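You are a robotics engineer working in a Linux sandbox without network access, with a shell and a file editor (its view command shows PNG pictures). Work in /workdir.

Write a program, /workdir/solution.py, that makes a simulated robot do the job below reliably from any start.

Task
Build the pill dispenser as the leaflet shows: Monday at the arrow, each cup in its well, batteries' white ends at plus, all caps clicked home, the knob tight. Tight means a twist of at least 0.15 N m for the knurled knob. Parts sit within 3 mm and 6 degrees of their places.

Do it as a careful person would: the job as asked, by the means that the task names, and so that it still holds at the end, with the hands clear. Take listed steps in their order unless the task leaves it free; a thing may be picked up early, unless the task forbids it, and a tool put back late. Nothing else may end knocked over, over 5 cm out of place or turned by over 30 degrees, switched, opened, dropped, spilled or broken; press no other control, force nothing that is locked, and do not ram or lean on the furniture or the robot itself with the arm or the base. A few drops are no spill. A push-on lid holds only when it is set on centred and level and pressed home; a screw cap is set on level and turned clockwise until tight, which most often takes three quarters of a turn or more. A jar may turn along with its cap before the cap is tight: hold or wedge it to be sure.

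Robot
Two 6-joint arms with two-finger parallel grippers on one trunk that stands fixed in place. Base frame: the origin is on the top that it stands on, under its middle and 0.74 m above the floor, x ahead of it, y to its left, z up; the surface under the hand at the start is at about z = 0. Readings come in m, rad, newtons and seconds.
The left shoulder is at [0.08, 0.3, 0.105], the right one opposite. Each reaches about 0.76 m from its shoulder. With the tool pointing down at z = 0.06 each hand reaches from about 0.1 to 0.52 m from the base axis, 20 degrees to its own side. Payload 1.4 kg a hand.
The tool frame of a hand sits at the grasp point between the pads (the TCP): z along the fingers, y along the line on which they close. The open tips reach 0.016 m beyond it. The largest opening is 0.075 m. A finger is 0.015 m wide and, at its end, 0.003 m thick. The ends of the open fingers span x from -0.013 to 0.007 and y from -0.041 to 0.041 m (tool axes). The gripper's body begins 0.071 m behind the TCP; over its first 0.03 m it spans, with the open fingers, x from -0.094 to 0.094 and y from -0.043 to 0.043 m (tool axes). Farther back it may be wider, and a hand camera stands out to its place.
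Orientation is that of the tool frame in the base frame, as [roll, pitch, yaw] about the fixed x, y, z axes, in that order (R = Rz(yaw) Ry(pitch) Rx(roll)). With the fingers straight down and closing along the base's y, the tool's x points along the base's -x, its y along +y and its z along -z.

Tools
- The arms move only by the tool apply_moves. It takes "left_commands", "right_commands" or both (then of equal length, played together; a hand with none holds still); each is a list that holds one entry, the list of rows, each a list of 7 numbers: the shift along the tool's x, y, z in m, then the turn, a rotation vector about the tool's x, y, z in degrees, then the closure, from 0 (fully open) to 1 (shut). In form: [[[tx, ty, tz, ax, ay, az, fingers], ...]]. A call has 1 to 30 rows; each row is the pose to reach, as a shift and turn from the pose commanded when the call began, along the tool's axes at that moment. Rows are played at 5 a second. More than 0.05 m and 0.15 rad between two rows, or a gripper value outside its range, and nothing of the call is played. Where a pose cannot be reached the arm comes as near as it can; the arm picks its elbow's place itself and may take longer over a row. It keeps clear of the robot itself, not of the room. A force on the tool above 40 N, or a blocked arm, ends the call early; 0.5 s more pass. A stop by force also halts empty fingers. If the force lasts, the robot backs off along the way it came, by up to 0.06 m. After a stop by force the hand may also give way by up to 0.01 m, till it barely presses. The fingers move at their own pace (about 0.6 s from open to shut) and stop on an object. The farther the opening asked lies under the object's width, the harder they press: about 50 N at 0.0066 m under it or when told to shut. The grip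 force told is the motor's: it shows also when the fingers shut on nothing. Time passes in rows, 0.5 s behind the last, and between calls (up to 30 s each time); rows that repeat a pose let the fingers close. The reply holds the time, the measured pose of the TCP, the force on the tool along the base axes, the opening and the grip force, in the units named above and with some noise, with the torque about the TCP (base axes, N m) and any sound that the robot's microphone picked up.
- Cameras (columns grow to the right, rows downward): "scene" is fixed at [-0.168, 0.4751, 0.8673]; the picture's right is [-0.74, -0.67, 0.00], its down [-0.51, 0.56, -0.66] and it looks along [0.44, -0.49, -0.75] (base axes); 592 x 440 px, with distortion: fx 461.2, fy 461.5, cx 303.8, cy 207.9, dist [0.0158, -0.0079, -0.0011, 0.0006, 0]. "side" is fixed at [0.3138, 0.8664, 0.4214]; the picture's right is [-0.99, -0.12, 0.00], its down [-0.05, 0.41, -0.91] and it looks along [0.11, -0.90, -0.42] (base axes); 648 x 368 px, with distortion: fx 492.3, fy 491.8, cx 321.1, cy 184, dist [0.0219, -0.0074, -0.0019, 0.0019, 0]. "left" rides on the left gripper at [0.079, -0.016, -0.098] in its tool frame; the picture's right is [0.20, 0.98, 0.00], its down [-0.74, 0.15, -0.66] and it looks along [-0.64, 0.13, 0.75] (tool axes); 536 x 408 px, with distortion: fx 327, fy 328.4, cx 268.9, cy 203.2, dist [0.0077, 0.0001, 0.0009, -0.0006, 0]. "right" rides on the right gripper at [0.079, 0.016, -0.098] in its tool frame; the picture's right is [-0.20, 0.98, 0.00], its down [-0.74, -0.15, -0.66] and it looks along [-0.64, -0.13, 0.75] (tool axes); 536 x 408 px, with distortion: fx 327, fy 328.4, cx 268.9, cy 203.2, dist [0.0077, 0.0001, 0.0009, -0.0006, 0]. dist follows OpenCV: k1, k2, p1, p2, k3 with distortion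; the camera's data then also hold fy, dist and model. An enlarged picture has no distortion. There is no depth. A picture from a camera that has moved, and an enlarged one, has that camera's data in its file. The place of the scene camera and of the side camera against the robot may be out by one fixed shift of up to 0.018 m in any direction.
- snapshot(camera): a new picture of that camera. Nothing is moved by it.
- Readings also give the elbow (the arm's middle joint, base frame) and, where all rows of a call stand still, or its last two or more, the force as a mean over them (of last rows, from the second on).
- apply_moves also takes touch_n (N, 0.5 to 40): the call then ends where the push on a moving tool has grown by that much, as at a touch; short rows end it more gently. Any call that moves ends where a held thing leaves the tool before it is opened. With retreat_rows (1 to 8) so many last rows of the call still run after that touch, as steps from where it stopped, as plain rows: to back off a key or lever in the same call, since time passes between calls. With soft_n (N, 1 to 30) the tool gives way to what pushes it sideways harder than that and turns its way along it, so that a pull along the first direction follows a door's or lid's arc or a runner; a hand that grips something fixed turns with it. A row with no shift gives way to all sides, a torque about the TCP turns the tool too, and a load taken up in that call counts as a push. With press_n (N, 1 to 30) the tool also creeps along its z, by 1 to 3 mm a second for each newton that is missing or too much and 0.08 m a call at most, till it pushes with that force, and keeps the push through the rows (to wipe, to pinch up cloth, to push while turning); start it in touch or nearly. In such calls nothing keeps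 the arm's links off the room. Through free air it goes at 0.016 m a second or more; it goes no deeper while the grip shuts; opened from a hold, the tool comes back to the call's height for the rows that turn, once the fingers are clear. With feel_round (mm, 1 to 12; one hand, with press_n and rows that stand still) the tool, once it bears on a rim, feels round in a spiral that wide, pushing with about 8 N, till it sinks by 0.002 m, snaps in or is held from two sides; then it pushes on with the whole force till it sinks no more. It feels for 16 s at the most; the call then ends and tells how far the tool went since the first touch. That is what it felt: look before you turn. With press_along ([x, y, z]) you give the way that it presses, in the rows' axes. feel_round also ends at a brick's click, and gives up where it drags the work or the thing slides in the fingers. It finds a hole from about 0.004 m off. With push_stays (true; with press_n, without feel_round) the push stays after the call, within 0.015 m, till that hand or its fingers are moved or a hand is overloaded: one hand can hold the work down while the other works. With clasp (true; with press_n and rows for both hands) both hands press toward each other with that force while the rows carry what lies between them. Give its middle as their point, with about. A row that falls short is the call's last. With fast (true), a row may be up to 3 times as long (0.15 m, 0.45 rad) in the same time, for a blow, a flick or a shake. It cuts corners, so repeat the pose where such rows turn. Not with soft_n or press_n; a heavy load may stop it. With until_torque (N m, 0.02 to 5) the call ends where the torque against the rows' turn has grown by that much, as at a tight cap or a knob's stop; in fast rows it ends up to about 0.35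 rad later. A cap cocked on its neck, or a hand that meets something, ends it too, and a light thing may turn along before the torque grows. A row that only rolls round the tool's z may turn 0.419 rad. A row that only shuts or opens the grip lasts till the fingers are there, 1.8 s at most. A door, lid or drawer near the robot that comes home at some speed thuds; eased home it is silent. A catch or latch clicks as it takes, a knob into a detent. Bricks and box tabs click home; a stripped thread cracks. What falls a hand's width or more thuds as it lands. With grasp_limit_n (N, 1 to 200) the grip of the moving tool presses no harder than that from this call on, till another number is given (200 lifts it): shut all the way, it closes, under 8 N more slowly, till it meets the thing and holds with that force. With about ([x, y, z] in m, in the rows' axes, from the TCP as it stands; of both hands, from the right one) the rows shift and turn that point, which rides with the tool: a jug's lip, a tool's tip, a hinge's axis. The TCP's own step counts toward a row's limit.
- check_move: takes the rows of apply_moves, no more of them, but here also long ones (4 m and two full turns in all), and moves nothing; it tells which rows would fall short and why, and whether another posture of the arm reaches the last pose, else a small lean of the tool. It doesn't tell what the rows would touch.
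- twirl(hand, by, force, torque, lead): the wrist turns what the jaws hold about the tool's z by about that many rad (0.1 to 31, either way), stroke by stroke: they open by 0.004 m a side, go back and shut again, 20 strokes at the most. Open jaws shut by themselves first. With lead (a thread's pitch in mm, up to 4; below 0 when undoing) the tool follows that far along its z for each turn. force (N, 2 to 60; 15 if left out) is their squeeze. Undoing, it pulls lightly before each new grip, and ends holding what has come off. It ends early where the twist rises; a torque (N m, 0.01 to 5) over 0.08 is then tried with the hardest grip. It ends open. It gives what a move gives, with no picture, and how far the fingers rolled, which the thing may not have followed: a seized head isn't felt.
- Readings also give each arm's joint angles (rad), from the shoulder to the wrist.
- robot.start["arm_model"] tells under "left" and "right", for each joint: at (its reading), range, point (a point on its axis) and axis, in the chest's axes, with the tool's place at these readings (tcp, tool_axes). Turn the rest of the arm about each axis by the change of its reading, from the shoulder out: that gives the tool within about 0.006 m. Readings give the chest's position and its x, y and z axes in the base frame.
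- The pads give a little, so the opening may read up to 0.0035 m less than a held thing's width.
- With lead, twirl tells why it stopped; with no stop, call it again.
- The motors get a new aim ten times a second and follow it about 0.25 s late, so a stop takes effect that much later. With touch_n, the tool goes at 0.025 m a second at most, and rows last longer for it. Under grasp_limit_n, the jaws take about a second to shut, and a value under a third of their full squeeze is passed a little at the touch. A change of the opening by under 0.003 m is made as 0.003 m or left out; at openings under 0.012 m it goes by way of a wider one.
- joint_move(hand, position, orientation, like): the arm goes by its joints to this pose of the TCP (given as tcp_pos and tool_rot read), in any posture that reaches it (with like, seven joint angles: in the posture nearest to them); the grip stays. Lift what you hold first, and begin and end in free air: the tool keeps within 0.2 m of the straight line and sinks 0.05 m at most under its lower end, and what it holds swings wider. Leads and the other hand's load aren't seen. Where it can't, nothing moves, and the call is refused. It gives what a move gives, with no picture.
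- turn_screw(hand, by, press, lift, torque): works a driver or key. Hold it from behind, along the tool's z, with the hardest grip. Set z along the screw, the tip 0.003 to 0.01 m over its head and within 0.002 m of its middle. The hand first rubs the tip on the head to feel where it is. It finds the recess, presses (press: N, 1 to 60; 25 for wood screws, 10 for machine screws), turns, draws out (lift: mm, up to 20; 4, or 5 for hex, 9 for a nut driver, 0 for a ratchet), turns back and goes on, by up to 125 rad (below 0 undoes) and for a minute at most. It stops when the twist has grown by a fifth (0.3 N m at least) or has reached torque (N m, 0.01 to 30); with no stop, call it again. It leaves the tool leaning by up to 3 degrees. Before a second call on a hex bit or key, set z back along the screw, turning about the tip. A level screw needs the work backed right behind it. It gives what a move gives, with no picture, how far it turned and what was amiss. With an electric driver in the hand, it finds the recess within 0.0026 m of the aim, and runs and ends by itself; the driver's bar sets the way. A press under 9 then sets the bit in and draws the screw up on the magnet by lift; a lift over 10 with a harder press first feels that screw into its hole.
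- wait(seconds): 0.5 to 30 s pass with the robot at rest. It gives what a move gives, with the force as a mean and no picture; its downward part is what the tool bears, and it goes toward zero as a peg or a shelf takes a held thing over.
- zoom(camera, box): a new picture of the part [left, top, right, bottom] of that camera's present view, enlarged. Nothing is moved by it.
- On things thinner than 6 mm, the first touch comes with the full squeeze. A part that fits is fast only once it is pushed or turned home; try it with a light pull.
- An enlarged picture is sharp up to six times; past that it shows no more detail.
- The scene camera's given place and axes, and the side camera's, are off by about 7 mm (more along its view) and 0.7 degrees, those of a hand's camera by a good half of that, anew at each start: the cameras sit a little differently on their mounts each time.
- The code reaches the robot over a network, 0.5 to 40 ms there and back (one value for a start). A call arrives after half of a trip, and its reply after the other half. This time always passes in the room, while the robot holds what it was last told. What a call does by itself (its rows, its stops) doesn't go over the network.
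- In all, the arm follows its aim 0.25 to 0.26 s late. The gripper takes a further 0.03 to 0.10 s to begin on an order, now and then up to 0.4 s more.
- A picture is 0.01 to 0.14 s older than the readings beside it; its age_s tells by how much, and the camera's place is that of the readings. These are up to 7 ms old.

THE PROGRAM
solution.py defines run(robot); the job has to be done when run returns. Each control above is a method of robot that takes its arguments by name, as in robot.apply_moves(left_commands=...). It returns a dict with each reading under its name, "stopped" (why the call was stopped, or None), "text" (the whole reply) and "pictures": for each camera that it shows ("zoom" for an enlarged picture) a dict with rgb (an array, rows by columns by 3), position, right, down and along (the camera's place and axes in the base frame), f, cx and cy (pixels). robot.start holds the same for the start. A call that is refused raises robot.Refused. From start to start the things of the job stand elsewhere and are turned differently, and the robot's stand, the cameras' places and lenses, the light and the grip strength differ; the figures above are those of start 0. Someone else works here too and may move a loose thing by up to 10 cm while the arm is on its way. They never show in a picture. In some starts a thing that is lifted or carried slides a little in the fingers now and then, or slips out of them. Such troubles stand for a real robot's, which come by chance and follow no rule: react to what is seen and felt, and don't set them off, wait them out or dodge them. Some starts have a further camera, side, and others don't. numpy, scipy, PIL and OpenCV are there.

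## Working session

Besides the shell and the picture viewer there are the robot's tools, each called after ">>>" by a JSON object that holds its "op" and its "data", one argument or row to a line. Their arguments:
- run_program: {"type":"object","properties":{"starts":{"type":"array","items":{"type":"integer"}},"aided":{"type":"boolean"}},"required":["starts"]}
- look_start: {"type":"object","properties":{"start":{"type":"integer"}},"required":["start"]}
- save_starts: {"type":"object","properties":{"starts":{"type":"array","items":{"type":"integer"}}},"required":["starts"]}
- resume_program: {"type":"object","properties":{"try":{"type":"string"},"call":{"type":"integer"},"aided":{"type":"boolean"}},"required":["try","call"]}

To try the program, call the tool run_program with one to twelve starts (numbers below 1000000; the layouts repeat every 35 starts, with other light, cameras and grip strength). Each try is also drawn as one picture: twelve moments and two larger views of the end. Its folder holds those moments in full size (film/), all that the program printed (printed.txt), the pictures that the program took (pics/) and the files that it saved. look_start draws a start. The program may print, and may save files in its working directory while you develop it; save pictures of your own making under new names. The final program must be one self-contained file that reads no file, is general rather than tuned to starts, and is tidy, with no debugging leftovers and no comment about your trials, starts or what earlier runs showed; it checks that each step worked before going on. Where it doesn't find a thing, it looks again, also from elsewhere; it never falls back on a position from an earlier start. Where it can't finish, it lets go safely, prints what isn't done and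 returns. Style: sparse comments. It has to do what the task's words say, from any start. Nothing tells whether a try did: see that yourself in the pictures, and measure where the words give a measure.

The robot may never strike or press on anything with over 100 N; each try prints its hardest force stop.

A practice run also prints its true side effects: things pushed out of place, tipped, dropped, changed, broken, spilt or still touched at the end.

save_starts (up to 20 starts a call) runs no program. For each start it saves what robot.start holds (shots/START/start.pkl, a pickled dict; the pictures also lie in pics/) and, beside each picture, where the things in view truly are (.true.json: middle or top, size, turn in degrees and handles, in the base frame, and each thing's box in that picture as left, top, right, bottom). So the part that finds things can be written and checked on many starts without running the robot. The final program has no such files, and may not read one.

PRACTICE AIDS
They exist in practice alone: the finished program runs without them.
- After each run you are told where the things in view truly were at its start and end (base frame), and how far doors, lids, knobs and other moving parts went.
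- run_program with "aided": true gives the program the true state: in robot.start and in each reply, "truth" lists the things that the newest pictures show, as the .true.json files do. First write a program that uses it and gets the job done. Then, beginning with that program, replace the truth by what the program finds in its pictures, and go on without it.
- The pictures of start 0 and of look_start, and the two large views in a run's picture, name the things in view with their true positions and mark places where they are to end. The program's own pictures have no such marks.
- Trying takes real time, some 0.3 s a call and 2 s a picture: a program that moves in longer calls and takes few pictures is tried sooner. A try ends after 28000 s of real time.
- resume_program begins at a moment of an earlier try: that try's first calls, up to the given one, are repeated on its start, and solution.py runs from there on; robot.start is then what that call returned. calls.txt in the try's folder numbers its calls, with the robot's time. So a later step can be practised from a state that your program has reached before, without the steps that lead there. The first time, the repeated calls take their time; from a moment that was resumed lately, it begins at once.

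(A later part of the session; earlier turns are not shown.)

```bash
cd /workdir; ls -la src dev; cat src/10_geom.py src/20_solids.py
```

```text
dev:
total 4948
drwxr-xr-x 3 agent agent    4096 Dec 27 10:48 .
drwxr-xr-x 9 agent agent    4096 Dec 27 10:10 ..
-rw-r--r-- 1 agent agent    1241 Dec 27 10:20 Pbase.pkl
-rw-r--r-- 1 agent agent  107539 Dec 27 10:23 armerr.pkl
-rw-r--r-- 1 agent agent    2880 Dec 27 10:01 ba0.py
-rw-r--r-- 1 agent agent    5447 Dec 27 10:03 base0.py
-rw-r--r-- 1 agent agent    1538 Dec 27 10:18 basemodel.py
-rw-r--r-- 1 agent agent 4861843 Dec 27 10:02 baseviews.pkl
-rw-r--r-- 1 agent agent    1744 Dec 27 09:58 e1.py
-rw-r--r-- 1 agent agent    1797 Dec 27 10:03 e2.py
-rw-r--r-- 1 agent agent    2312 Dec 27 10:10 e3.py
-rw-r--r-- 1 agent agent    1035 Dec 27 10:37 e4.py
-rw-r--r-- 1 agent agent    1531 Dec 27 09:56 k0.py
-rw-r--r-- 1 agent agent     584 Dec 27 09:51 lay.py
-rw-r--r-- 1 agent agent    4960 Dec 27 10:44 lib.py
-rw-r--r-- 1 agent agent     862 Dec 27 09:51 mont.py
-rw-r--r-- 1 agent agent     931 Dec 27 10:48 plan_test.py
drwxr-xr-x 2 agent agent    4096 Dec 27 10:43 src_old
-rw-r--r-- 1 agent agent     521 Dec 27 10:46 t.py
-rw-r--r-- 1 agent agent    2275 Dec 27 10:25 t1.py
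-rw-r--r-- 1 agent agent    2638 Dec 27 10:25 t2.py
-rw-r--r-- 1 agent agent     761 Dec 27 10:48 truthmap.py
-rw-r--r-- 1 agent agent    1664 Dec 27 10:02 util.py

src:
total 64
drwxr-xr-x 2 agent agent  4096 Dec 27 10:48 .
drwxr-xr-x 9 agent agent  4096 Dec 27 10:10 ..
-rw-r--r-- 1 agent agent  3107 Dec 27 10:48 10_geom.py
-rw-r--r-- 1 agent agent  7658 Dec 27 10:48 20_solids.py
-rw-r--r-- 1 agent agent  8162 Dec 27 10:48 30_parts.py
-rw-r--r-- 1 agent agent 10743 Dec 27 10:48 40_vision.py
-rw-r--r-- 1 agent agent 10560 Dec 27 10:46 50_arm.py
-rw-r--r-- 1 agent agent 10171 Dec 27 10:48 60_plan.py
"""Builds the weekly pill dispenser in the order of its leaflet.

Every part has a small solid model. The hand cameras fit these models to the edges in their pictures, so that a held
part is steered against its seat as one camera sees both, whatever the error of the arm's own readings.
"""
import copy
import itertools
from functools import partial

import cv2
import numpy as np
from scipy.optimize import least_squares
from scipy.sparse.csgraph import shortest_path
from scipy.spatial import ConvexHull
from scipy.spatial.transform import Rotation

MM, DEG = 0.001, np.pi / 180
EYE = np.eye(3)
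UP = np.array([0.0, 0.0, 1.0])


class Trouble(Exception):
    """A step did not go as meant."""


# ---------------------------------------------------------------- geometry (on single poses or stacks of them)

def about_axis(axis, angle):
    R, i, j = np.zeros(np.shape(angle) + (3, 3)), (axis + 1) % 3, (axis + 2) % 3
    R[..., axis, axis] = 1
    R[..., i, i] = R[..., j, j] = np.cos(angle)
    R[..., j, i], R[..., i, j] = np.sin(angle), -np.sin(angle)
    return R


rx, ry, rz = (partial(about_axis, axis) for axis in range(3))


def vector(*parts):
    return np.stack(np.broadcast_arrays(*parts), -1).astype(float)


def frame(R=EYE, p=(0, 0, 0)):
    T = np.zeros(np.broadcast_shapes(np.shape(R)[:-2], np.shape(p)[:-1]) + (4, 4))
    T[..., :3, :3], T[..., :3, 3], T[..., 3, 3] = R, p, 1
    return T


def shift(x=0.0, y=0.0, z=0.0):
    return frame(EYE, vector(x, y, z))


def flat(x, y, yaw=0.0, z=0.0):
    return frame(rz(yaw), vector(x, y, z))


def inv(T):
    R = T[..., :3, :3].swapaxes(-1, -2)
    return frame(R, -(R @ T[..., :3, 3:])[..., 0])


def apply(T, points):
    stacked = T.ndim > 2 and np.ndim(points) > 1
    return points @ T[..., :3, :3].swapaxes(-1, -2) + (T[..., None, :3, 3] if stacked else T[..., :3, 3])


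def norm(v):
    return np.sqrt(np.square(v).sum(-1))


def unit(v):
    return v / np.maximum(norm(v), 1e-12)[..., None]


def wrap(angle, period=2 * np.pi):
    return (angle + period / 2) % period - period / 2


def yaw_of(T):
    return np.arctan2(T[..., 1, 0] - T[..., 0, 1], T[..., 0, 0] + T[..., 1, 1])


def lean_of(T):
    return np.arccos(np.clip(T[..., 2, 2], -1, 1))


def levelled(T, z=0.0):
    return flat(T[0, 3], T[1, 3], yaw_of(T), z)


def nudged(T, step):
    """T after a shift step[:3] and a turn step[3:] about its origin, both in the outer axes."""
    return frame(Rotation.from_rotvec(step[..., 3:]).as_matrix() @ T[..., :3, :3], T[..., :3, 3] + step[..., :3])


def between(A, B):
    """The step that nudges A onto B."""
    turn = Rotation.from_matrix(B[..., :3, :3] @ A[..., :3, :3].swapaxes(-1, -2)).as_rotvec()
    return np.concatenate([B[..., :3, 3] - A[..., :3, 3], turn], -1)


def leeway(T, pivot, mm, degrees):
    """The covariance of a pose T that may shift along, and turn about, the axes of `pivot` by so much."""
    R, lever = pivot[:3, :3], np.cross(EYE, pivot[:3, 3] - T[:3, 3])
    modes = np.block([[R, lever @ R], [0 * R, R]]) * np.r_[np.multiply(mm, MM), np.multiply(degrees, DEG)]
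    return modes @ modes.T


# ---------------------------------------------------------------- solids

class Solid:
    """A convex prism, a cylinder or a tube along the z of its own frame, sized in mm. Without a colour it is clear."""

    def __init__(self, z, colour, outline=None, radius=0.0, bore=0.0, at=(0, 0), R=EYE, fillet=0.0, edges='sfc'):
        self.z = np.array(z, float) * MM
        self.colour = None if colour is None else np.array(colour, float)
        self.radius, self.bore, self.fillet = radius * MM, bore * MM, fillet * MM
        self.T = frame(R, np.r_[at, 0][:3] * MM)
        self.edges = edges  # which to look for: s silhouettes, f the foot's rim, c creases
        self.outline = None if outline is None else np.array(outline, float) * MM
        if outline is not None:
            self.sides = np.roll(self.outline, -1, 0) - self.outline
            self.normals = np.c_[unit(self.sides)[:, ::-1] * [1, -1], np.zeros(len(outline))]
            self.offsets = (self.normals[:, :2] * self.outline).sum(1)
        ring = self.radius * rz(np.arange(16) * np.pi / 8)[:, :2, 0] if outline is None else self.outline
        self.corners = np.concatenate([np.c_[ring, np.full(len(ring), height)] for height in self.z])
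        self.reach = norm(ring).max()

    def distance(self, points):
        if self.outline is None:
            out = norm(points[..., :2])
            aside = np.maximum(out - self.radius, self.bore - out) if self.bore else out - self.radius
        else:
            aside = (points @ self.normals.T - self.offsets).max(-1)
        above = np.maximum(points[..., 2] - self.z[1], self.z[0] - points[..., 2])
        return np.where((aside > 0) & (above > 0), np.hypot(aside, above), np.maximum(aside, above))

    def hit(self, eye, rays):
        """Where rays enter the solid (inf if never), and whether they enter by an end face."""
        with np.errstate(divide='ignore', invalid='ignore'):
            a, b = (self.z[:, None] - eye[2]) / rays[:, 2]
            face, leave = np.minimum(a, b), np.maximum(a, b)
            if self.outline is None:
                near, far = self.crossing(eye, rays, self.radius)
            else:
                slope = rays @ self.normals.T
                t = (self.offsets - self.normals @ eye) / slope
                near, far = np.where(slope < 0, t, -np.inf).max(1), np.where(slope >= 0, t, np.inf).min(1)
            enter = np.maximum(face, near)
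            if self.bore:
                near, exit_ = self.crossing(eye, rays, self.bore)
                enter = np.where((near < enter) & (enter < exit_), exit_, enter)
            return np.where((enter < np.minimum(leave, far)) & (enter > 0), enter, np.inf), enter == face

    @staticmethod
    def crossing(eye, rays, radius):
        a, b = (rays[:, :2] ** 2).sum(1), rays[:, :2] @ eye[:2]
        root = np.sqrt(b * b - a * (eye[:2] @ eye[:2] - radius ** 2))
        return (-b - root) / a, (-b + root) / a

    def rims(self, eye, spacing):
        """Points on the edges that face the eye: as if sharp, as rounded, and their directions."""
        pieces = []

        def add(points, along, one, other):
            pieces.append(np.stack(np.broadcast_arrays(points, along, one, other)))

        def line(a, b, one, other):
            n = int(norm(b - a) / spacing + 0.6)
            add(a + (np.arange(n)[:, None] + 0.5) / max(n, 1) * (b - a), unit(b - a), one, other)

        if self.outline is None:
            for radius, sign in ((self.radius, 1), (self.bore, -1)):
                n = max(int(2 * np.pi * radius / spacing), 8) if radius else 0
                a = (np.arange(n) + 0.3) * 2 * np.pi / max(n, 1)
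                out = np.c_[np.cos(a), np.sin(a), 0 * a]
                for z, end in zip(self.z, (-UP, UP)):
                    add(out * radius + UP * z, np.cross(UP, out), end, out * sign)
        else:
            for k, (corner, side) in enumerate(zip(self.outline, self.sides)):
                for z, end in zip(self.z, (-UP, UP)):
                    line(np.r_[corner, z], np.r_[corner + side, z], end, self.normals[k])
                line(np.r_[corner, self.z[0]], np.r_[corner, self.z[1]], self.normals[k - 1], self.normals[k])
        sharp, along, one, other = np.concatenate(pieces, 1)
        facing = ((eye - sharp) * one).sum(1) > 0, ((eye - sharp) * other).sum(1) > 0
        crease = facing[0] & facing[1]
        wanted = np.where(one[:, 2] < 0, 'f' in self.edges, 's' in self.edges)
        keep = (facing[0] != facing[1]) & wanted | crease & ('c' in self.edges) & (along[:, 2] == 0)
        outward = unit(np.cross(along, eye - sharp))
        outward *= np.sign((outward * (one + other)).sum(1))[:, None]
        outward[crease] = unit(one + other)[crease]
        found = [np.stack([sharp, sharp + self.fillet * (outward - one - other), along])[:, keep]]
        if self.outline is None and 's' in self.edges and norm(eye[:2]) > self.radius:
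            pieces.clear()
            for sign in (-1, 1):
                a = np.arctan2(eye[1], eye[0]) + sign * np.arccos(self.radius / norm(eye[:2]))
                foot = self.radius * np.array([np.cos(a), np.sin(a), 0])
                line(foot + UP * (self.z[0] + self.fillet), foot + UP * (self.z[1] - self.fillet), UP, UP)
            found.append(np.concatenate(pieces, 1)[[0, 0, 1]])
        return np.concatenate(found, 1)


class Dome(Solid):
    """The upper half of an ellipsoid that stands on z[0]."""

    def to_ball(self, eye):
        scale = np.array([self.radius, self.radius, np.ptp(self.z)])
        return (eye - UP * self.z[0]) / scale, scale

    def hit(self, eye, rays):
        eye, scale = self.to_ball(eye)
        a, b = ((rays / scale) ** 2).sum(1), rays / scale @ eye
        with np.errstate(invalid='ignore'):
            enter = (-b - np.sqrt(b * b - a * (eye @ eye - 1))) / a
            return np.where(enter > 0, enter, np.inf), enter < 0

    def rims(self, eye, spacing):
        eye, scale = self.to_ball(eye)
        across = unit(np.cross(eye, [0.6, 0.8, 0.0]))
        a = np.arange(0, 2 * np.pi, spacing / self.radius)[:, None]
        out = np.cos(a) * across + np.sin(a) * np.cross(unit(eye), across)
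        points = (eye / (eye @ eye) + out * np.sqrt(max(1 - 1 / (eye @ eye), 0))) * scale + UP * self.z[0]
        return np.stack([points, points, unit(np.cross(eye, out) * scale)])[:, points[:, 2] > self.z[0]]


def box(x, y, z, colour, **more):
    a, b = (x[1] - x[0]) / 2, (y[1] - y[0]) / 2
    return Solid(z, colour, [(-a, -b), (a, -b), (a, b), (-a, b)], at=(np.mean(x), np.mean(y)), **more)


def block(at, size, z, colour, **more):
    return box(at[0] + np.array([-0.5, 0.5]) * size[0], at[1] + np.array([-0.5, 0.5]) * size[1], z, colour, **more)


def disc(radius, z, colour, **more):
    return Solid(z, colour, radius=radius, **more)


def placed(solids, T):
    copies = [copy.copy(solid) for solid in solids]
    for solid in copies:
        solid.T = T @ solid.T
    return copies


def distance_to(solids, points, limit):
    """How far each point is from the nearest solid, up to a limit."""
    shape, points = points.shape[:-1], points.reshape(-1, 3)
    least = np.full(len(points), float(limit))
    x, y, z = np.ascontiguousarray(points.T)
    for solid in solids:
        corners = apply(solid.T, solid.corners)
        low, high = corners.min(0) - limit, corners.max(0) + limit
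        near = np.flatnonzero((z < high[2]) & (y > low[1]) & (y < high[1]) & (x > low[0]) & (x < high[0]))
        if len(near):
            least[near] = np.minimum(least[near], solid.distance((points[near] - solid.T[:3, 3]) @ solid.T[:3, :3]))
    return least.reshape(shape)
```

```bash
cd /workdir; cat src/30_parts.py src/40_vision.py
```

```text
# ---------------------------------------------------------------- the parts (mm, from the middle of each one's foot)

WOOD, WHITE, GREY, DARK, BLACK = (170, 115, 62), (235, 232, 222), (78, 78, 80), (50, 46, 44), (0, 0, 0)
RED, GREEN, BLUE, ORANGE, SILVER = (220, 45, 38), (45, 120, 80), (25, 85, 135), (225, 85, 10), (205, 205, 200)
DAYS = {'Monday': (205, 35, 35), 'Tuesday': (240, 125, 20), 'Wednesday': (240, 210, 40), 'Thursday': (45, 160, 55),
        'Friday': (25, 160, 170), 'Saturday': (25, 70, 180), 'Sunday': (115, 50, 170)}
WELLS = {day: rz(2 * np.pi * k / 7)[:2, 0] * -56.1 for k, day in enumerate(DAYS)}
DECK = 28


def base_model():
    top = lambda height: (DECK, DECK + height)
    solids = [disc(92, (0, DECK), WHITE, fillet=3, edges='s'),
              box((-172, 0), (-77.8, 77.8), (0, DECK), WHITE, fillet=3, edges='s'),
              box((-161, -111), (9.6, 62.4), top(2.1), DARK, edges='sf'),
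              box((-165.4, -148.6), (-64.9, -15.1), top(0.2), (180, 188, 140)),
              Solid(top(0.2), RED, [(-106.5, -9), (-117.9, 1.7), (-117.9, -19.7)]),
              box((-125.7, -117.9), (-12.7, -5.3), top(0.2), RED),
              disc(10.3, top(6.1), GREY, at=(-122, -50), edges='sf'),
              disc(2.7, top(12.9), WHITE, at=(-122, -50), fillet=2, edges='s'),
              disc(19.9, top(1.4), (120, 118, 115), edges='sf'),
              block((0, 0), (13.8, 13.8), top(19.2), GREY, edges='sf'),
              disc(4, (DECK, 85), (205, 195, 175), edges=''),
              disc(4, (85, 99.5), GREY, fillet=1, edges='s')]
    solids += [block((-136, y), (50, 2.5), top(14.5), GREY, edges='sf') for y in (8.4, 63.6)]
    solids += [block((-95.1, y), (11.7, 5.7), top(7.1), GREY, edges='sf') for y in (-13.8, 13.8)]
    solids += [block((x, y), (2.8, 5.5), top(9.1), (110, 105, 102), edges='s')
               for x in (-159.6, -141.4, -130.6, -112.4) for y in (17, 55)]
    return solids


def wheel_model():
    solids = [disc(80, (0, 4.2), WHITE, edges='s'), disc(15.2, (4.2, 30), WHITE, edges='s'),
              block((0, 0), (14.8, 14.8), (29.9, 30.05), DARK, edges='sf')]
    return solids + [disc(18.7, (4.2, 13.2), DAYS[day], bore=16.6, at=at, edges='sf') for day, at in WELLS.items()]


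def cover_model():
    solids = [disc(87, (41.3, 44.8), SILVER, bore=85.3, fillet=0.6, edges='sf'),
              disc(87, (0, 3.7), SILVER, bore=85.3, fillet=0.6, edges='sf'),
              disc(14.7, (42, 58), WHITE, fillet=0.4, edges='sc'), disc(4.7, (57.9, 58.05), (120, 110, 100), edges='sf'),
              box((-99.5, -86.5), (-9.5, 9.5), (0, 6.2), RED, edges='sf'), disc(86.5, (0, 44.5), None, edges='')]
    for s in (-19.65, 19.65):
        solids += [block((-55.8, s), (41.6, 2.3), (44.5, 48.3), WHITE, edges='s'),
                   block((-55.8 + s, 0), (2.3, 37), (44.5, 48.3), WHITE, edges='s')]
    return solids


def finger_model(gap):
    """The faces of the fingers that the hand's camera sees, in the tool frame."""
    solids, inner = [], gap / MM / 2
    back = ry(-2.6 * DEG) @ np.array([[0, 0, 1], [1, 0, 0], [0, 1, 0]])
    for s in (1, -1):
        solids.append(Solid(sorted((-s * inner, -s * (inner + 1))), BLACK, [(5.1, 16), (-5, 16), (-35.4, -25), (7.3, -25)],
                            R=rx(np.pi / 2), edges='sf'))
        for (z0, t0), (z1, t1) in (((0, 3.2), (-27.7, 7.2)), ((-27.7, 7.2), (-56, 17.7))):
            outline = [(s * inner, z0), (s * inner, z1), (s * (inner + t1), z1), (s * (inner + t0), z0)][::s]
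            solids.append(Solid((-1, 0), BLACK, outline, at=(5.1, 0, 16), R=back, edges='sf'))
    return solids


LEAFLET = [Solid((-213, 213), WHITE, [(0, 0), (190, 0), (151, 267)], R=rx(np.pi / 2), edges='sf')]
BENCH = LEAFLET + [box((205, 400), (-900, 1500), (0, 900), None), box((-520, 400), (-900, -550), (0, 900), None),
                   box((-200, 30), (495, 700), (0, 40), None), box((-340, -200), (510, 700), (0, 40), None),
                   box((-450, 0), (700, 1500), (0, 70), None), box((0, 400), (660, 1500), (0, 300), None)]
MOUNTINGS = [disc(62, (0, 70), None, at=(-10, 0)), disc(32, (0, 900), None, at=(-10, 0))]
MOUNTINGS += [solid for y in (-300, 300) for solid in (block((60, y), (76, 204), (0, 4), None),
                                                       disc(48, (0, 145), None, at=(60, y)))]


class Part:
    """A thing of the job, with how it is gripped and where it belongs.

    width, tip, squeeze: the grip's width, the fingertips' height on the part and the grip's force.
    ways: the number of yaws that the grip may have (0: any); turns: the same for the part in its seat.
    seat: its place on its host; entry: how far above that it first meets the host; lift: the height it comes in at.
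    """

    def __init__(self, name, solids, width=0.0, tip=0.0, squeeze=12.0, ways=0, turns=0, host=None, seat=(0, 0, 0),
                 entry=0.0, lift=40.0, rest=0.0):
        self.name, self.solids, self.host = name, solids, host
        self.width, self.tip, self.squeeze, self.ways, self.turns = width * MM, tip * MM, squeeze, ways, turns
        self.seat, self.entry, self.lift, self.rest = shift(*np.multiply(seat, MM)), entry * MM, lift * MM, rest * MM
        self.corners = np.concatenate([apply(solid.T, solid.corners) for solid in solids])
        self.radius, self.height = norm(self.corners[:, :2]).max(), self.corners[:, 2].max()
        self.balls = self.filling()
        self.place = None  # its pose on the table, or on its host once it is home
        self.home = False

    @property
    def pose(self):
        return self.host.pose @ self.place if self.home else self.place

    def filling(self):
        """Balls (x, y, z, radius) that fill the part, for keeping it clear of things."""
        sides = ConvexHull(self.corners[:, :2]).equations
        r = min(max(self.height / 2, 5 * MM), 14 * MM)
        a = np.arange(-8, 9) * 1.3 * r
        balls = vector(*np.meshgrid(a, a, np.unique([r, max(self.height - r, r)])), r).reshape(-1, 4)
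        return balls[(balls[:, :2] @ sides[:, :2].T + sides[:, 2]).max(1) < -0.3 * r]


def leaflet_steps():
    """The base and the parts in the leaflet's order."""
    base = Part('base', base_model())
    lying = dict(R=rx(np.pi / 2), at=(0, 0, 7), fillet=0.4, edges='sf')
    cell = [disc(7, (-25, 8.7), BLUE, **lying), disc(7, (8.7, 23.8), WHITE, **lying)]
    parts = [Part('battery', cell, 14, 2, ways=2, turns=1, host=base, seat=(x, 36, DECK + 2.1), entry=12.4)
             for x in (-121.5, -150.5)]
    parts += [Part('alarm lens', [disc(14.5, (0, 14), ORANGE, edges='s'), Dome((14, 24.5), ORANGE, radius=14.3)],
                   29, 3.5, 25, host=base, seat=(-122, -50, DECK), entry=6.1),
              Part('battery hatch', [block((0, 0), (56.4, 64), (0, 20.5), (140, 140, 138), fillet=0.3, edges='sc')],
                   56.4, 6, 25, ways=2, turns=2, host=base, seat=(-136, 36, DECK), entry=14.5)]
    wheel = Part('cup wheel', wheel_model(), 30.4, 12, 30, turns=1, host=base, seat=(0, 0, DECK + 1.4), entry=17.8, lift=86)
    parts.append(wheel)
    for day in ('Wednesday', 'Tuesday', 'Monday', 'Sunday', 'Saturday', 'Friday', 'Thursday'):
        cup = [disc(15, (23, 32), DAYS[day], fillet=0.7), disc(14.7, (0, 23), (190, 150, 110), edges='')]
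        parts.append(Part(day + ' cup', cup, 30, 16, host=wheel, seat=(*WELLS[day], 4.2), entry=9, lift=45))
    cover = Part('cover', cover_model(), 29.4, 46.5, 35, turns=1, host=base, seat=(0, 0, DECK), entry=29.5, lift=86)
    lid = [block((0, 0), (42, 42), (6, 8.8), GREEN, fillet=0.4, edges='sc'), block((0, 0), (36, 36), (0, 6), GREEN, edges=''),
           block((0, 0), (13.4, 13.4), (8.8, 23), GREEN, fillet=1, edges='s')]
    parts += [cover,
              Part('washer', [disc(13, (0, 2), SILVER, bore=5, edges='s')], 26, -2, host=base, seat=(0, 0, DECK + 58),
                   entry=13.5, rest=12),
              Part('knob', [disc(17, (0, 19.5), GREEN, fillet=0.3, edges='sc')], 34, 5, 25, host=base,
                   seat=(0, 0, DECK + 60), entry=11.5),
              Part('window lid', lid, 13.4, 11, 25, ways=4, turns=4, host=cover, seat=(-55.8, 0, 42.3), entry=6)]
    return base, parts


# ---------------------------------------------------------------- fitting models to pictures

TONES = np.array([[0.2, 0.2, 0.2], [0.71, -0.71, 0.0], [0.41, 0.41, -0.82]])


def tones(rgb):
    """Log colour, with brightness played down so that shadows matter little."""
    return (np.log(np.asarray(rgb, np.float32) + 22) @ TONES.T).astype(np.float32)


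class Camera:
    """A pinhole camera at the pose T."""

    def __init__(self, picture, T):
        self.f, self.centre, self.T = picture['f'], np.array([picture['cx'], picture['cy']]), T
        self.size = np.array(picture['rgb'].shape[1::-1])

    @property
    def eye(self):
        return self.T[:3, 3]

    def depth(self, points):
        return (points - self.eye) @ self.T[:3, 2]

    def pixel(self, points):
        c = (points - self.eye) @ self.T[:3, :3]
        return self.f * c[..., :2] / np.maximum(c[..., 2:], 1e-3) + self.centre

    def rays(self, pixels):
        xy = (pixels - self.centre) / self.f
        return np.concatenate([xy, np.ones_like(xy[..., :1])], -1) @ self.T[:3, :3].T

    def ground(self, pixels, z=0.0):
        rays = self.rays(pixels)
        return self.eye + rays * ((z - self.eye[2]) / np.minimum(rays[..., 2], -1e-3))[..., None]


def camera_of(picture):
    return frame(np.c_[picture['right'], picture['down'], picture['along']], picture['position'])


class View(Camera):
    """An undistorted picture; `hidden` marks what the robot itself covers in it."""

    def __init__(self, picture, T=None):
        super().__init__(picture, camera_of(picture) if T is None else T)
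        self.rgb = picture['rgb']
        self.tones = cv2.GaussianBlur(tones(self.rgb), (0, 0), 0.7)
        self.hidden = np.zeros(self.rgb.shape[:2], np.uint8)

    def hide(self, points, margin):
        hull = cv2.convexHull(np.clip(self.pixel(points), -9000, 9000).round().astype(np.int32))
        cv2.fillConvexPoly(self.hidden, hull, 1)
        cv2.polylines(self.hidden, [hull], True, 1, int(2 * margin * self.f / max(self.depth(points).max(), 0.1)) + 1)

    def shows(self, pixels, border=3):
        inside = ((pixels >= border) & (pixels <= self.size - 1 - border)).all(-1)
        at = np.clip(pixels, 0, self.size - 1).astype(int)
        return inside & (self.hidden[at[..., 1], at[..., 0]] == 0)

    def sample(self, image, pixels):
        pixels = np.asarray(pixels, np.float32)
        return cv2.remap(image, pixels[..., 0], pixels[..., 1], cv2.INTER_LINEAR, borderMode=cv2.BORDER_REPLICATE)


def cast(scene, eye, rays):
    """Depth, number of the solid and shaded colour that each ray meets first."""
    depth, which = np.full(len(rays), np.inf), np.full(len(rays), -1)
    colour = np.tile(np.array(WOOD, float), (len(rays), 1))
    heading = unit(rays)
    for k, solid in enumerate(scene):
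        T = solid.T
        middle = T[:3, 3] + T[:3, 2] * solid.z.mean() - eye
        bound = solid.reach ** 2 + np.ptp(solid.z) ** 2 / 4
        near = np.flatnonzero(middle @ middle - (heading @ middle) ** 2 < bound)
        if len(near) and solid.colour is not None:
            t, end = solid.hit((eye - T[:3, 3]) @ T[:3, :3], rays[near] @ T[:3, :3])
            first = t < depth[near]
            near, upright = near[first], abs(T[2, 2]) > 0.7
            depth[near], which[near] = t[first], k
            colour[near] = solid.colour * np.where(end[first] == upright, 1.0, 0.62)[:, None]
    return depth, which, colour


class Edges:
    """The visible edge points of a model at a pose, each with the colour step expected across it."""

    def __init__(self, view, solids, T, around=(), spacing=6.0, border=3):
        scene = placed(solids, T)
        pieces, owner = [np.zeros((3, 0, 3))], []
        for k, solid in enumerate(scene):
            S = solid.T
            distance = view.depth(S[:3, 3] + S[:3, 2] * solid.z.mean())
            if solid.edges and distance > 0.03:
                rims = solid.rims(apply(inv(S), view.eye), spacing * distance / view.f) @ S[:3, :3].T
                rims[:2] += S[:3, 3]
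                pieces.append(rims)
                owner += [k] * rims.shape[1]
        sharp, points, along = np.concatenate(pieces, 1)
        pixels = view.pixel(points)
        index = np.flatnonzero(view.shows(pixels, border) & (view.depth(points) > 0.03))
        sharp, owner, pixels = sharp[index], np.array(owner, int)[index], pixels[index]
        normals = unit(view.pixel(points[index] + along[index] * 1e-4) - pixels)[:, ::-1] * [1, -1]
        distance = view.depth(sharp)
        aside = normals * (0.2 * MM * view.f / distance)[:, None]
        rays = view.rays(np.r_[view.pixel(sharp) + aside, view.pixel(sharp) - aside])
        depth, which, colour = (np.stack(np.split(a, 2)) for a in cast(scene + list(around), view.eye, rays))
        step = tones(colour[0]) - tones(colour[1])
        curve = np.sqrt(0.5 * MM * np.array([solid.radius for solid in solids]))[owner]
        free = depth > distance - 1.5 * MM - curve * (which == owner)
        keep = (which == owner).any(0) & free.all(0) & (norm(step) > 0.12)
        self.index, self.owner, self.pixels, self.normals = index[keep], owner[keep], pixels[keep], normals[keep]
        self.local = apply(inv(T), points[self.index])
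        self.contrast, self.tint = norm(step[keep]), unit(step[keep])
        self.view = view

    def __len__(self):
        return len(self.index)

    def measure(self, reach):
        """Offsets (px) and strengths (0 to 1) of the likeliest edges along each normal."""
        view, steps = self.view, np.arange(-reach - 2, reach + 3)
        line = self.pixels[:, None] + steps[None, :, None] * self.normals[:, None]
        along = self.normals[:, None, ::-1] * [1.5, -1.5]
        profile = sum(view.sample(view.tones, line + k * along) for k in (-1, 0, 1)) / 3
        change = profile[:, 2:] - profile[:, :-2]
        rise = (change * self.tint[:, None]).sum(2)
        agree = np.clip(rise / (norm(change) + 1e-6), 0, 1)[:, 1:-1]
        before, here, after = rise[:, :-2], rise[:, 1:-1], rise[:, 2:]
        peak = (here > before) & (here >= after) & view.shows(line[:, 2:-2], 1)
        strength = np.clip(here / (0.25 * self.contrast[:, None] + 0.02), 0, 1) ** 2 * agree ** 2 * peak
        offset = steps[2:-2] + np.clip(0.5 * (before - after) / np.minimum(before - 2 * here + after, -1e-6), -1, 1)
        best = np.argsort(-strength, 1)[:, :4]
        self.offsets, self.strengths = np.take_along_axis(offset, best, 1), np.take_along_axis(strength, best, 1)

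    def misses(self, T, blur):
        """At pose T: how far the picture's edges lie off (px), how much each counts, and the slopes by a step of T."""
        view, points = self.view, apply(T, self.local)
        moved = ((view.pixel(points) - self.pixels) * self.normals).sum(1)
        off = self.offsets - moved[:, None]
        weight = self.strengths * np.exp(-0.5 * (off / blur) ** 2)
        total = weight.sum(1)
        c = (points - view.eye) @ view.T[:3, :3]
        slope = np.c_[self.normals, -(self.normals * c[:, :2]).sum(1) / c[:, 2]] * view.f / c[:, 2:] @ view.T[:3, :3].T
        return ((weight * off).sum(1) / (total + 1e-9), np.minimum(total, 1),
                np.c_[slope, np.cross(points - T[:3, 3], slope)])


class Fit:
    """A model's pose as fitted to one or more views; `doubt` is the covariance of the guess."""

    def __init__(self, views, solids, guess, doubt, around=(), reach=8, start=None):
        prior = np.linalg.inv(doubt)
        T = guess if start is None else start
        self.T, self.score, self.count, self.doubt, self.edges = T, 0.0, 0, doubt, []
        for blurs in ((reach * 0.7, reach * 0.5, reach * 0.35, reach * 0.25), (2.0, 1.6, 1.2, 1.0, 0.9, 0.9)):
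            edges = [e for e in (Edges(view, solids, T, around) for view in views) if len(e)]
            if sum(map(len, edges)) < 6:
                return
            for e in edges:
                e.measure(int(np.ceil(blurs[0] * 1.5)) + 1)
            for blur in blurs:
                for _ in range(2):
                    miss, weight, slope = map(np.concatenate, zip(*(e.misses(T, max(blur, 1.0)) for e in edges)))
                    scaled = slope.T * weight / (4 + blur ** 2)
                    info = scaled @ slope + prior
                    T = nudged(T, np.linalg.solve(info, scaled @ miss + prior @ between(T, guess)))
        self.T, self.doubt, self.edges = T, np.linalg.inv(info), edges
        self.weight = np.concatenate([e.misses(T, 1.5)[1] for e in edges])
        self.owner = np.concatenate([e.owner for e in edges])
        self.score, self.count = self.weight.mean(), len(self.weight)


def slide(view, solids, poses, reach, around=(), keep=1):
    """Slides each pose across the picture by up to `reach` (m); returns the best as (score, pose)."""
    middle = poses[0][:3, 3] + poses[0][:3, 2] * solids[0].z[1]
    scale = view.f / max(view.depth(middle), 0.05)
    shrink = int(np.clip(max(scale * 1.2 * MM, scale * reach / 36), 1, 8) + 0.5)
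    n = int(np.ceil(scale * reach / shrink))
    height, width = view.size[::-1] // shrink
    small = cv2.resize(view.tones[:height * shrink, :width * shrink], (width, height), interpolation=cv2.INTER_AREA)
    small = cv2.GaussianBlur(small, (0, 0), 0.8)
    rise = np.concatenate([cv2.Sobel(small, -1, 1, 0, scale=0.25), cv2.Sobel(small, -1, 0, 1, scale=0.25)], 2)
    rise[view.hidden[:height * shrink:shrink, :width * shrink:shrink] > 0] = 0
    rise = np.pad(rise, ((n + 1, n + 1), (n + 1, n + 1), (0, 0)))
    busy = 1 / (np.sqrt((rise ** 2).sum(2)) + 1e-4)
    far = np.hypot(*np.mgrid[-n:n + 1, -n:n + 1]) / (n + 1)
    results = []
    for T in poses:
        edges = Edges(view, solids, T, around, spacing=max(4.0, 2.5 * shrink))
        if len(edges) < 6:
            continue
        chosen = np.unique(np.linspace(0, len(edges) - 1, 160).astype(int))
        votes = np.zeros((2 * n + 1, 2 * n + 1), np.float32)
        filters = (edges.normals[:, :, None] * edges.tint[:, None]).reshape(-1, 6).astype(np.float32)
        for k in chosen:
            u, v = np.round((edges.pixels[k] + 0.5) / shrink + 0.5).astype(int)
            window = np.s_[v:v + 2 * n + 1, u:u + 2 * n + 1]
            along = np.maximum(rise[window] @ filters[k], 0)
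            votes += np.minimum(along / (0.3 * edges.contrast[k]), 1) * (along * busy[window]) ** 2
        votes *= (1 - 0.15 * far ** 2) / len(chosen)
        v, u = np.unravel_index(votes.argmax(), votes.shape)
        centre = apply(T, edges.local).mean(0)
        target = view.ground(view.pixel(centre) + (np.array([u, v]) - n) * shrink, centre[2])
        results.append((float(votes.max()), shift(*(target - centre)) @ T))
    return sorted(results, key=lambda r: -r[0])[:keep]
```

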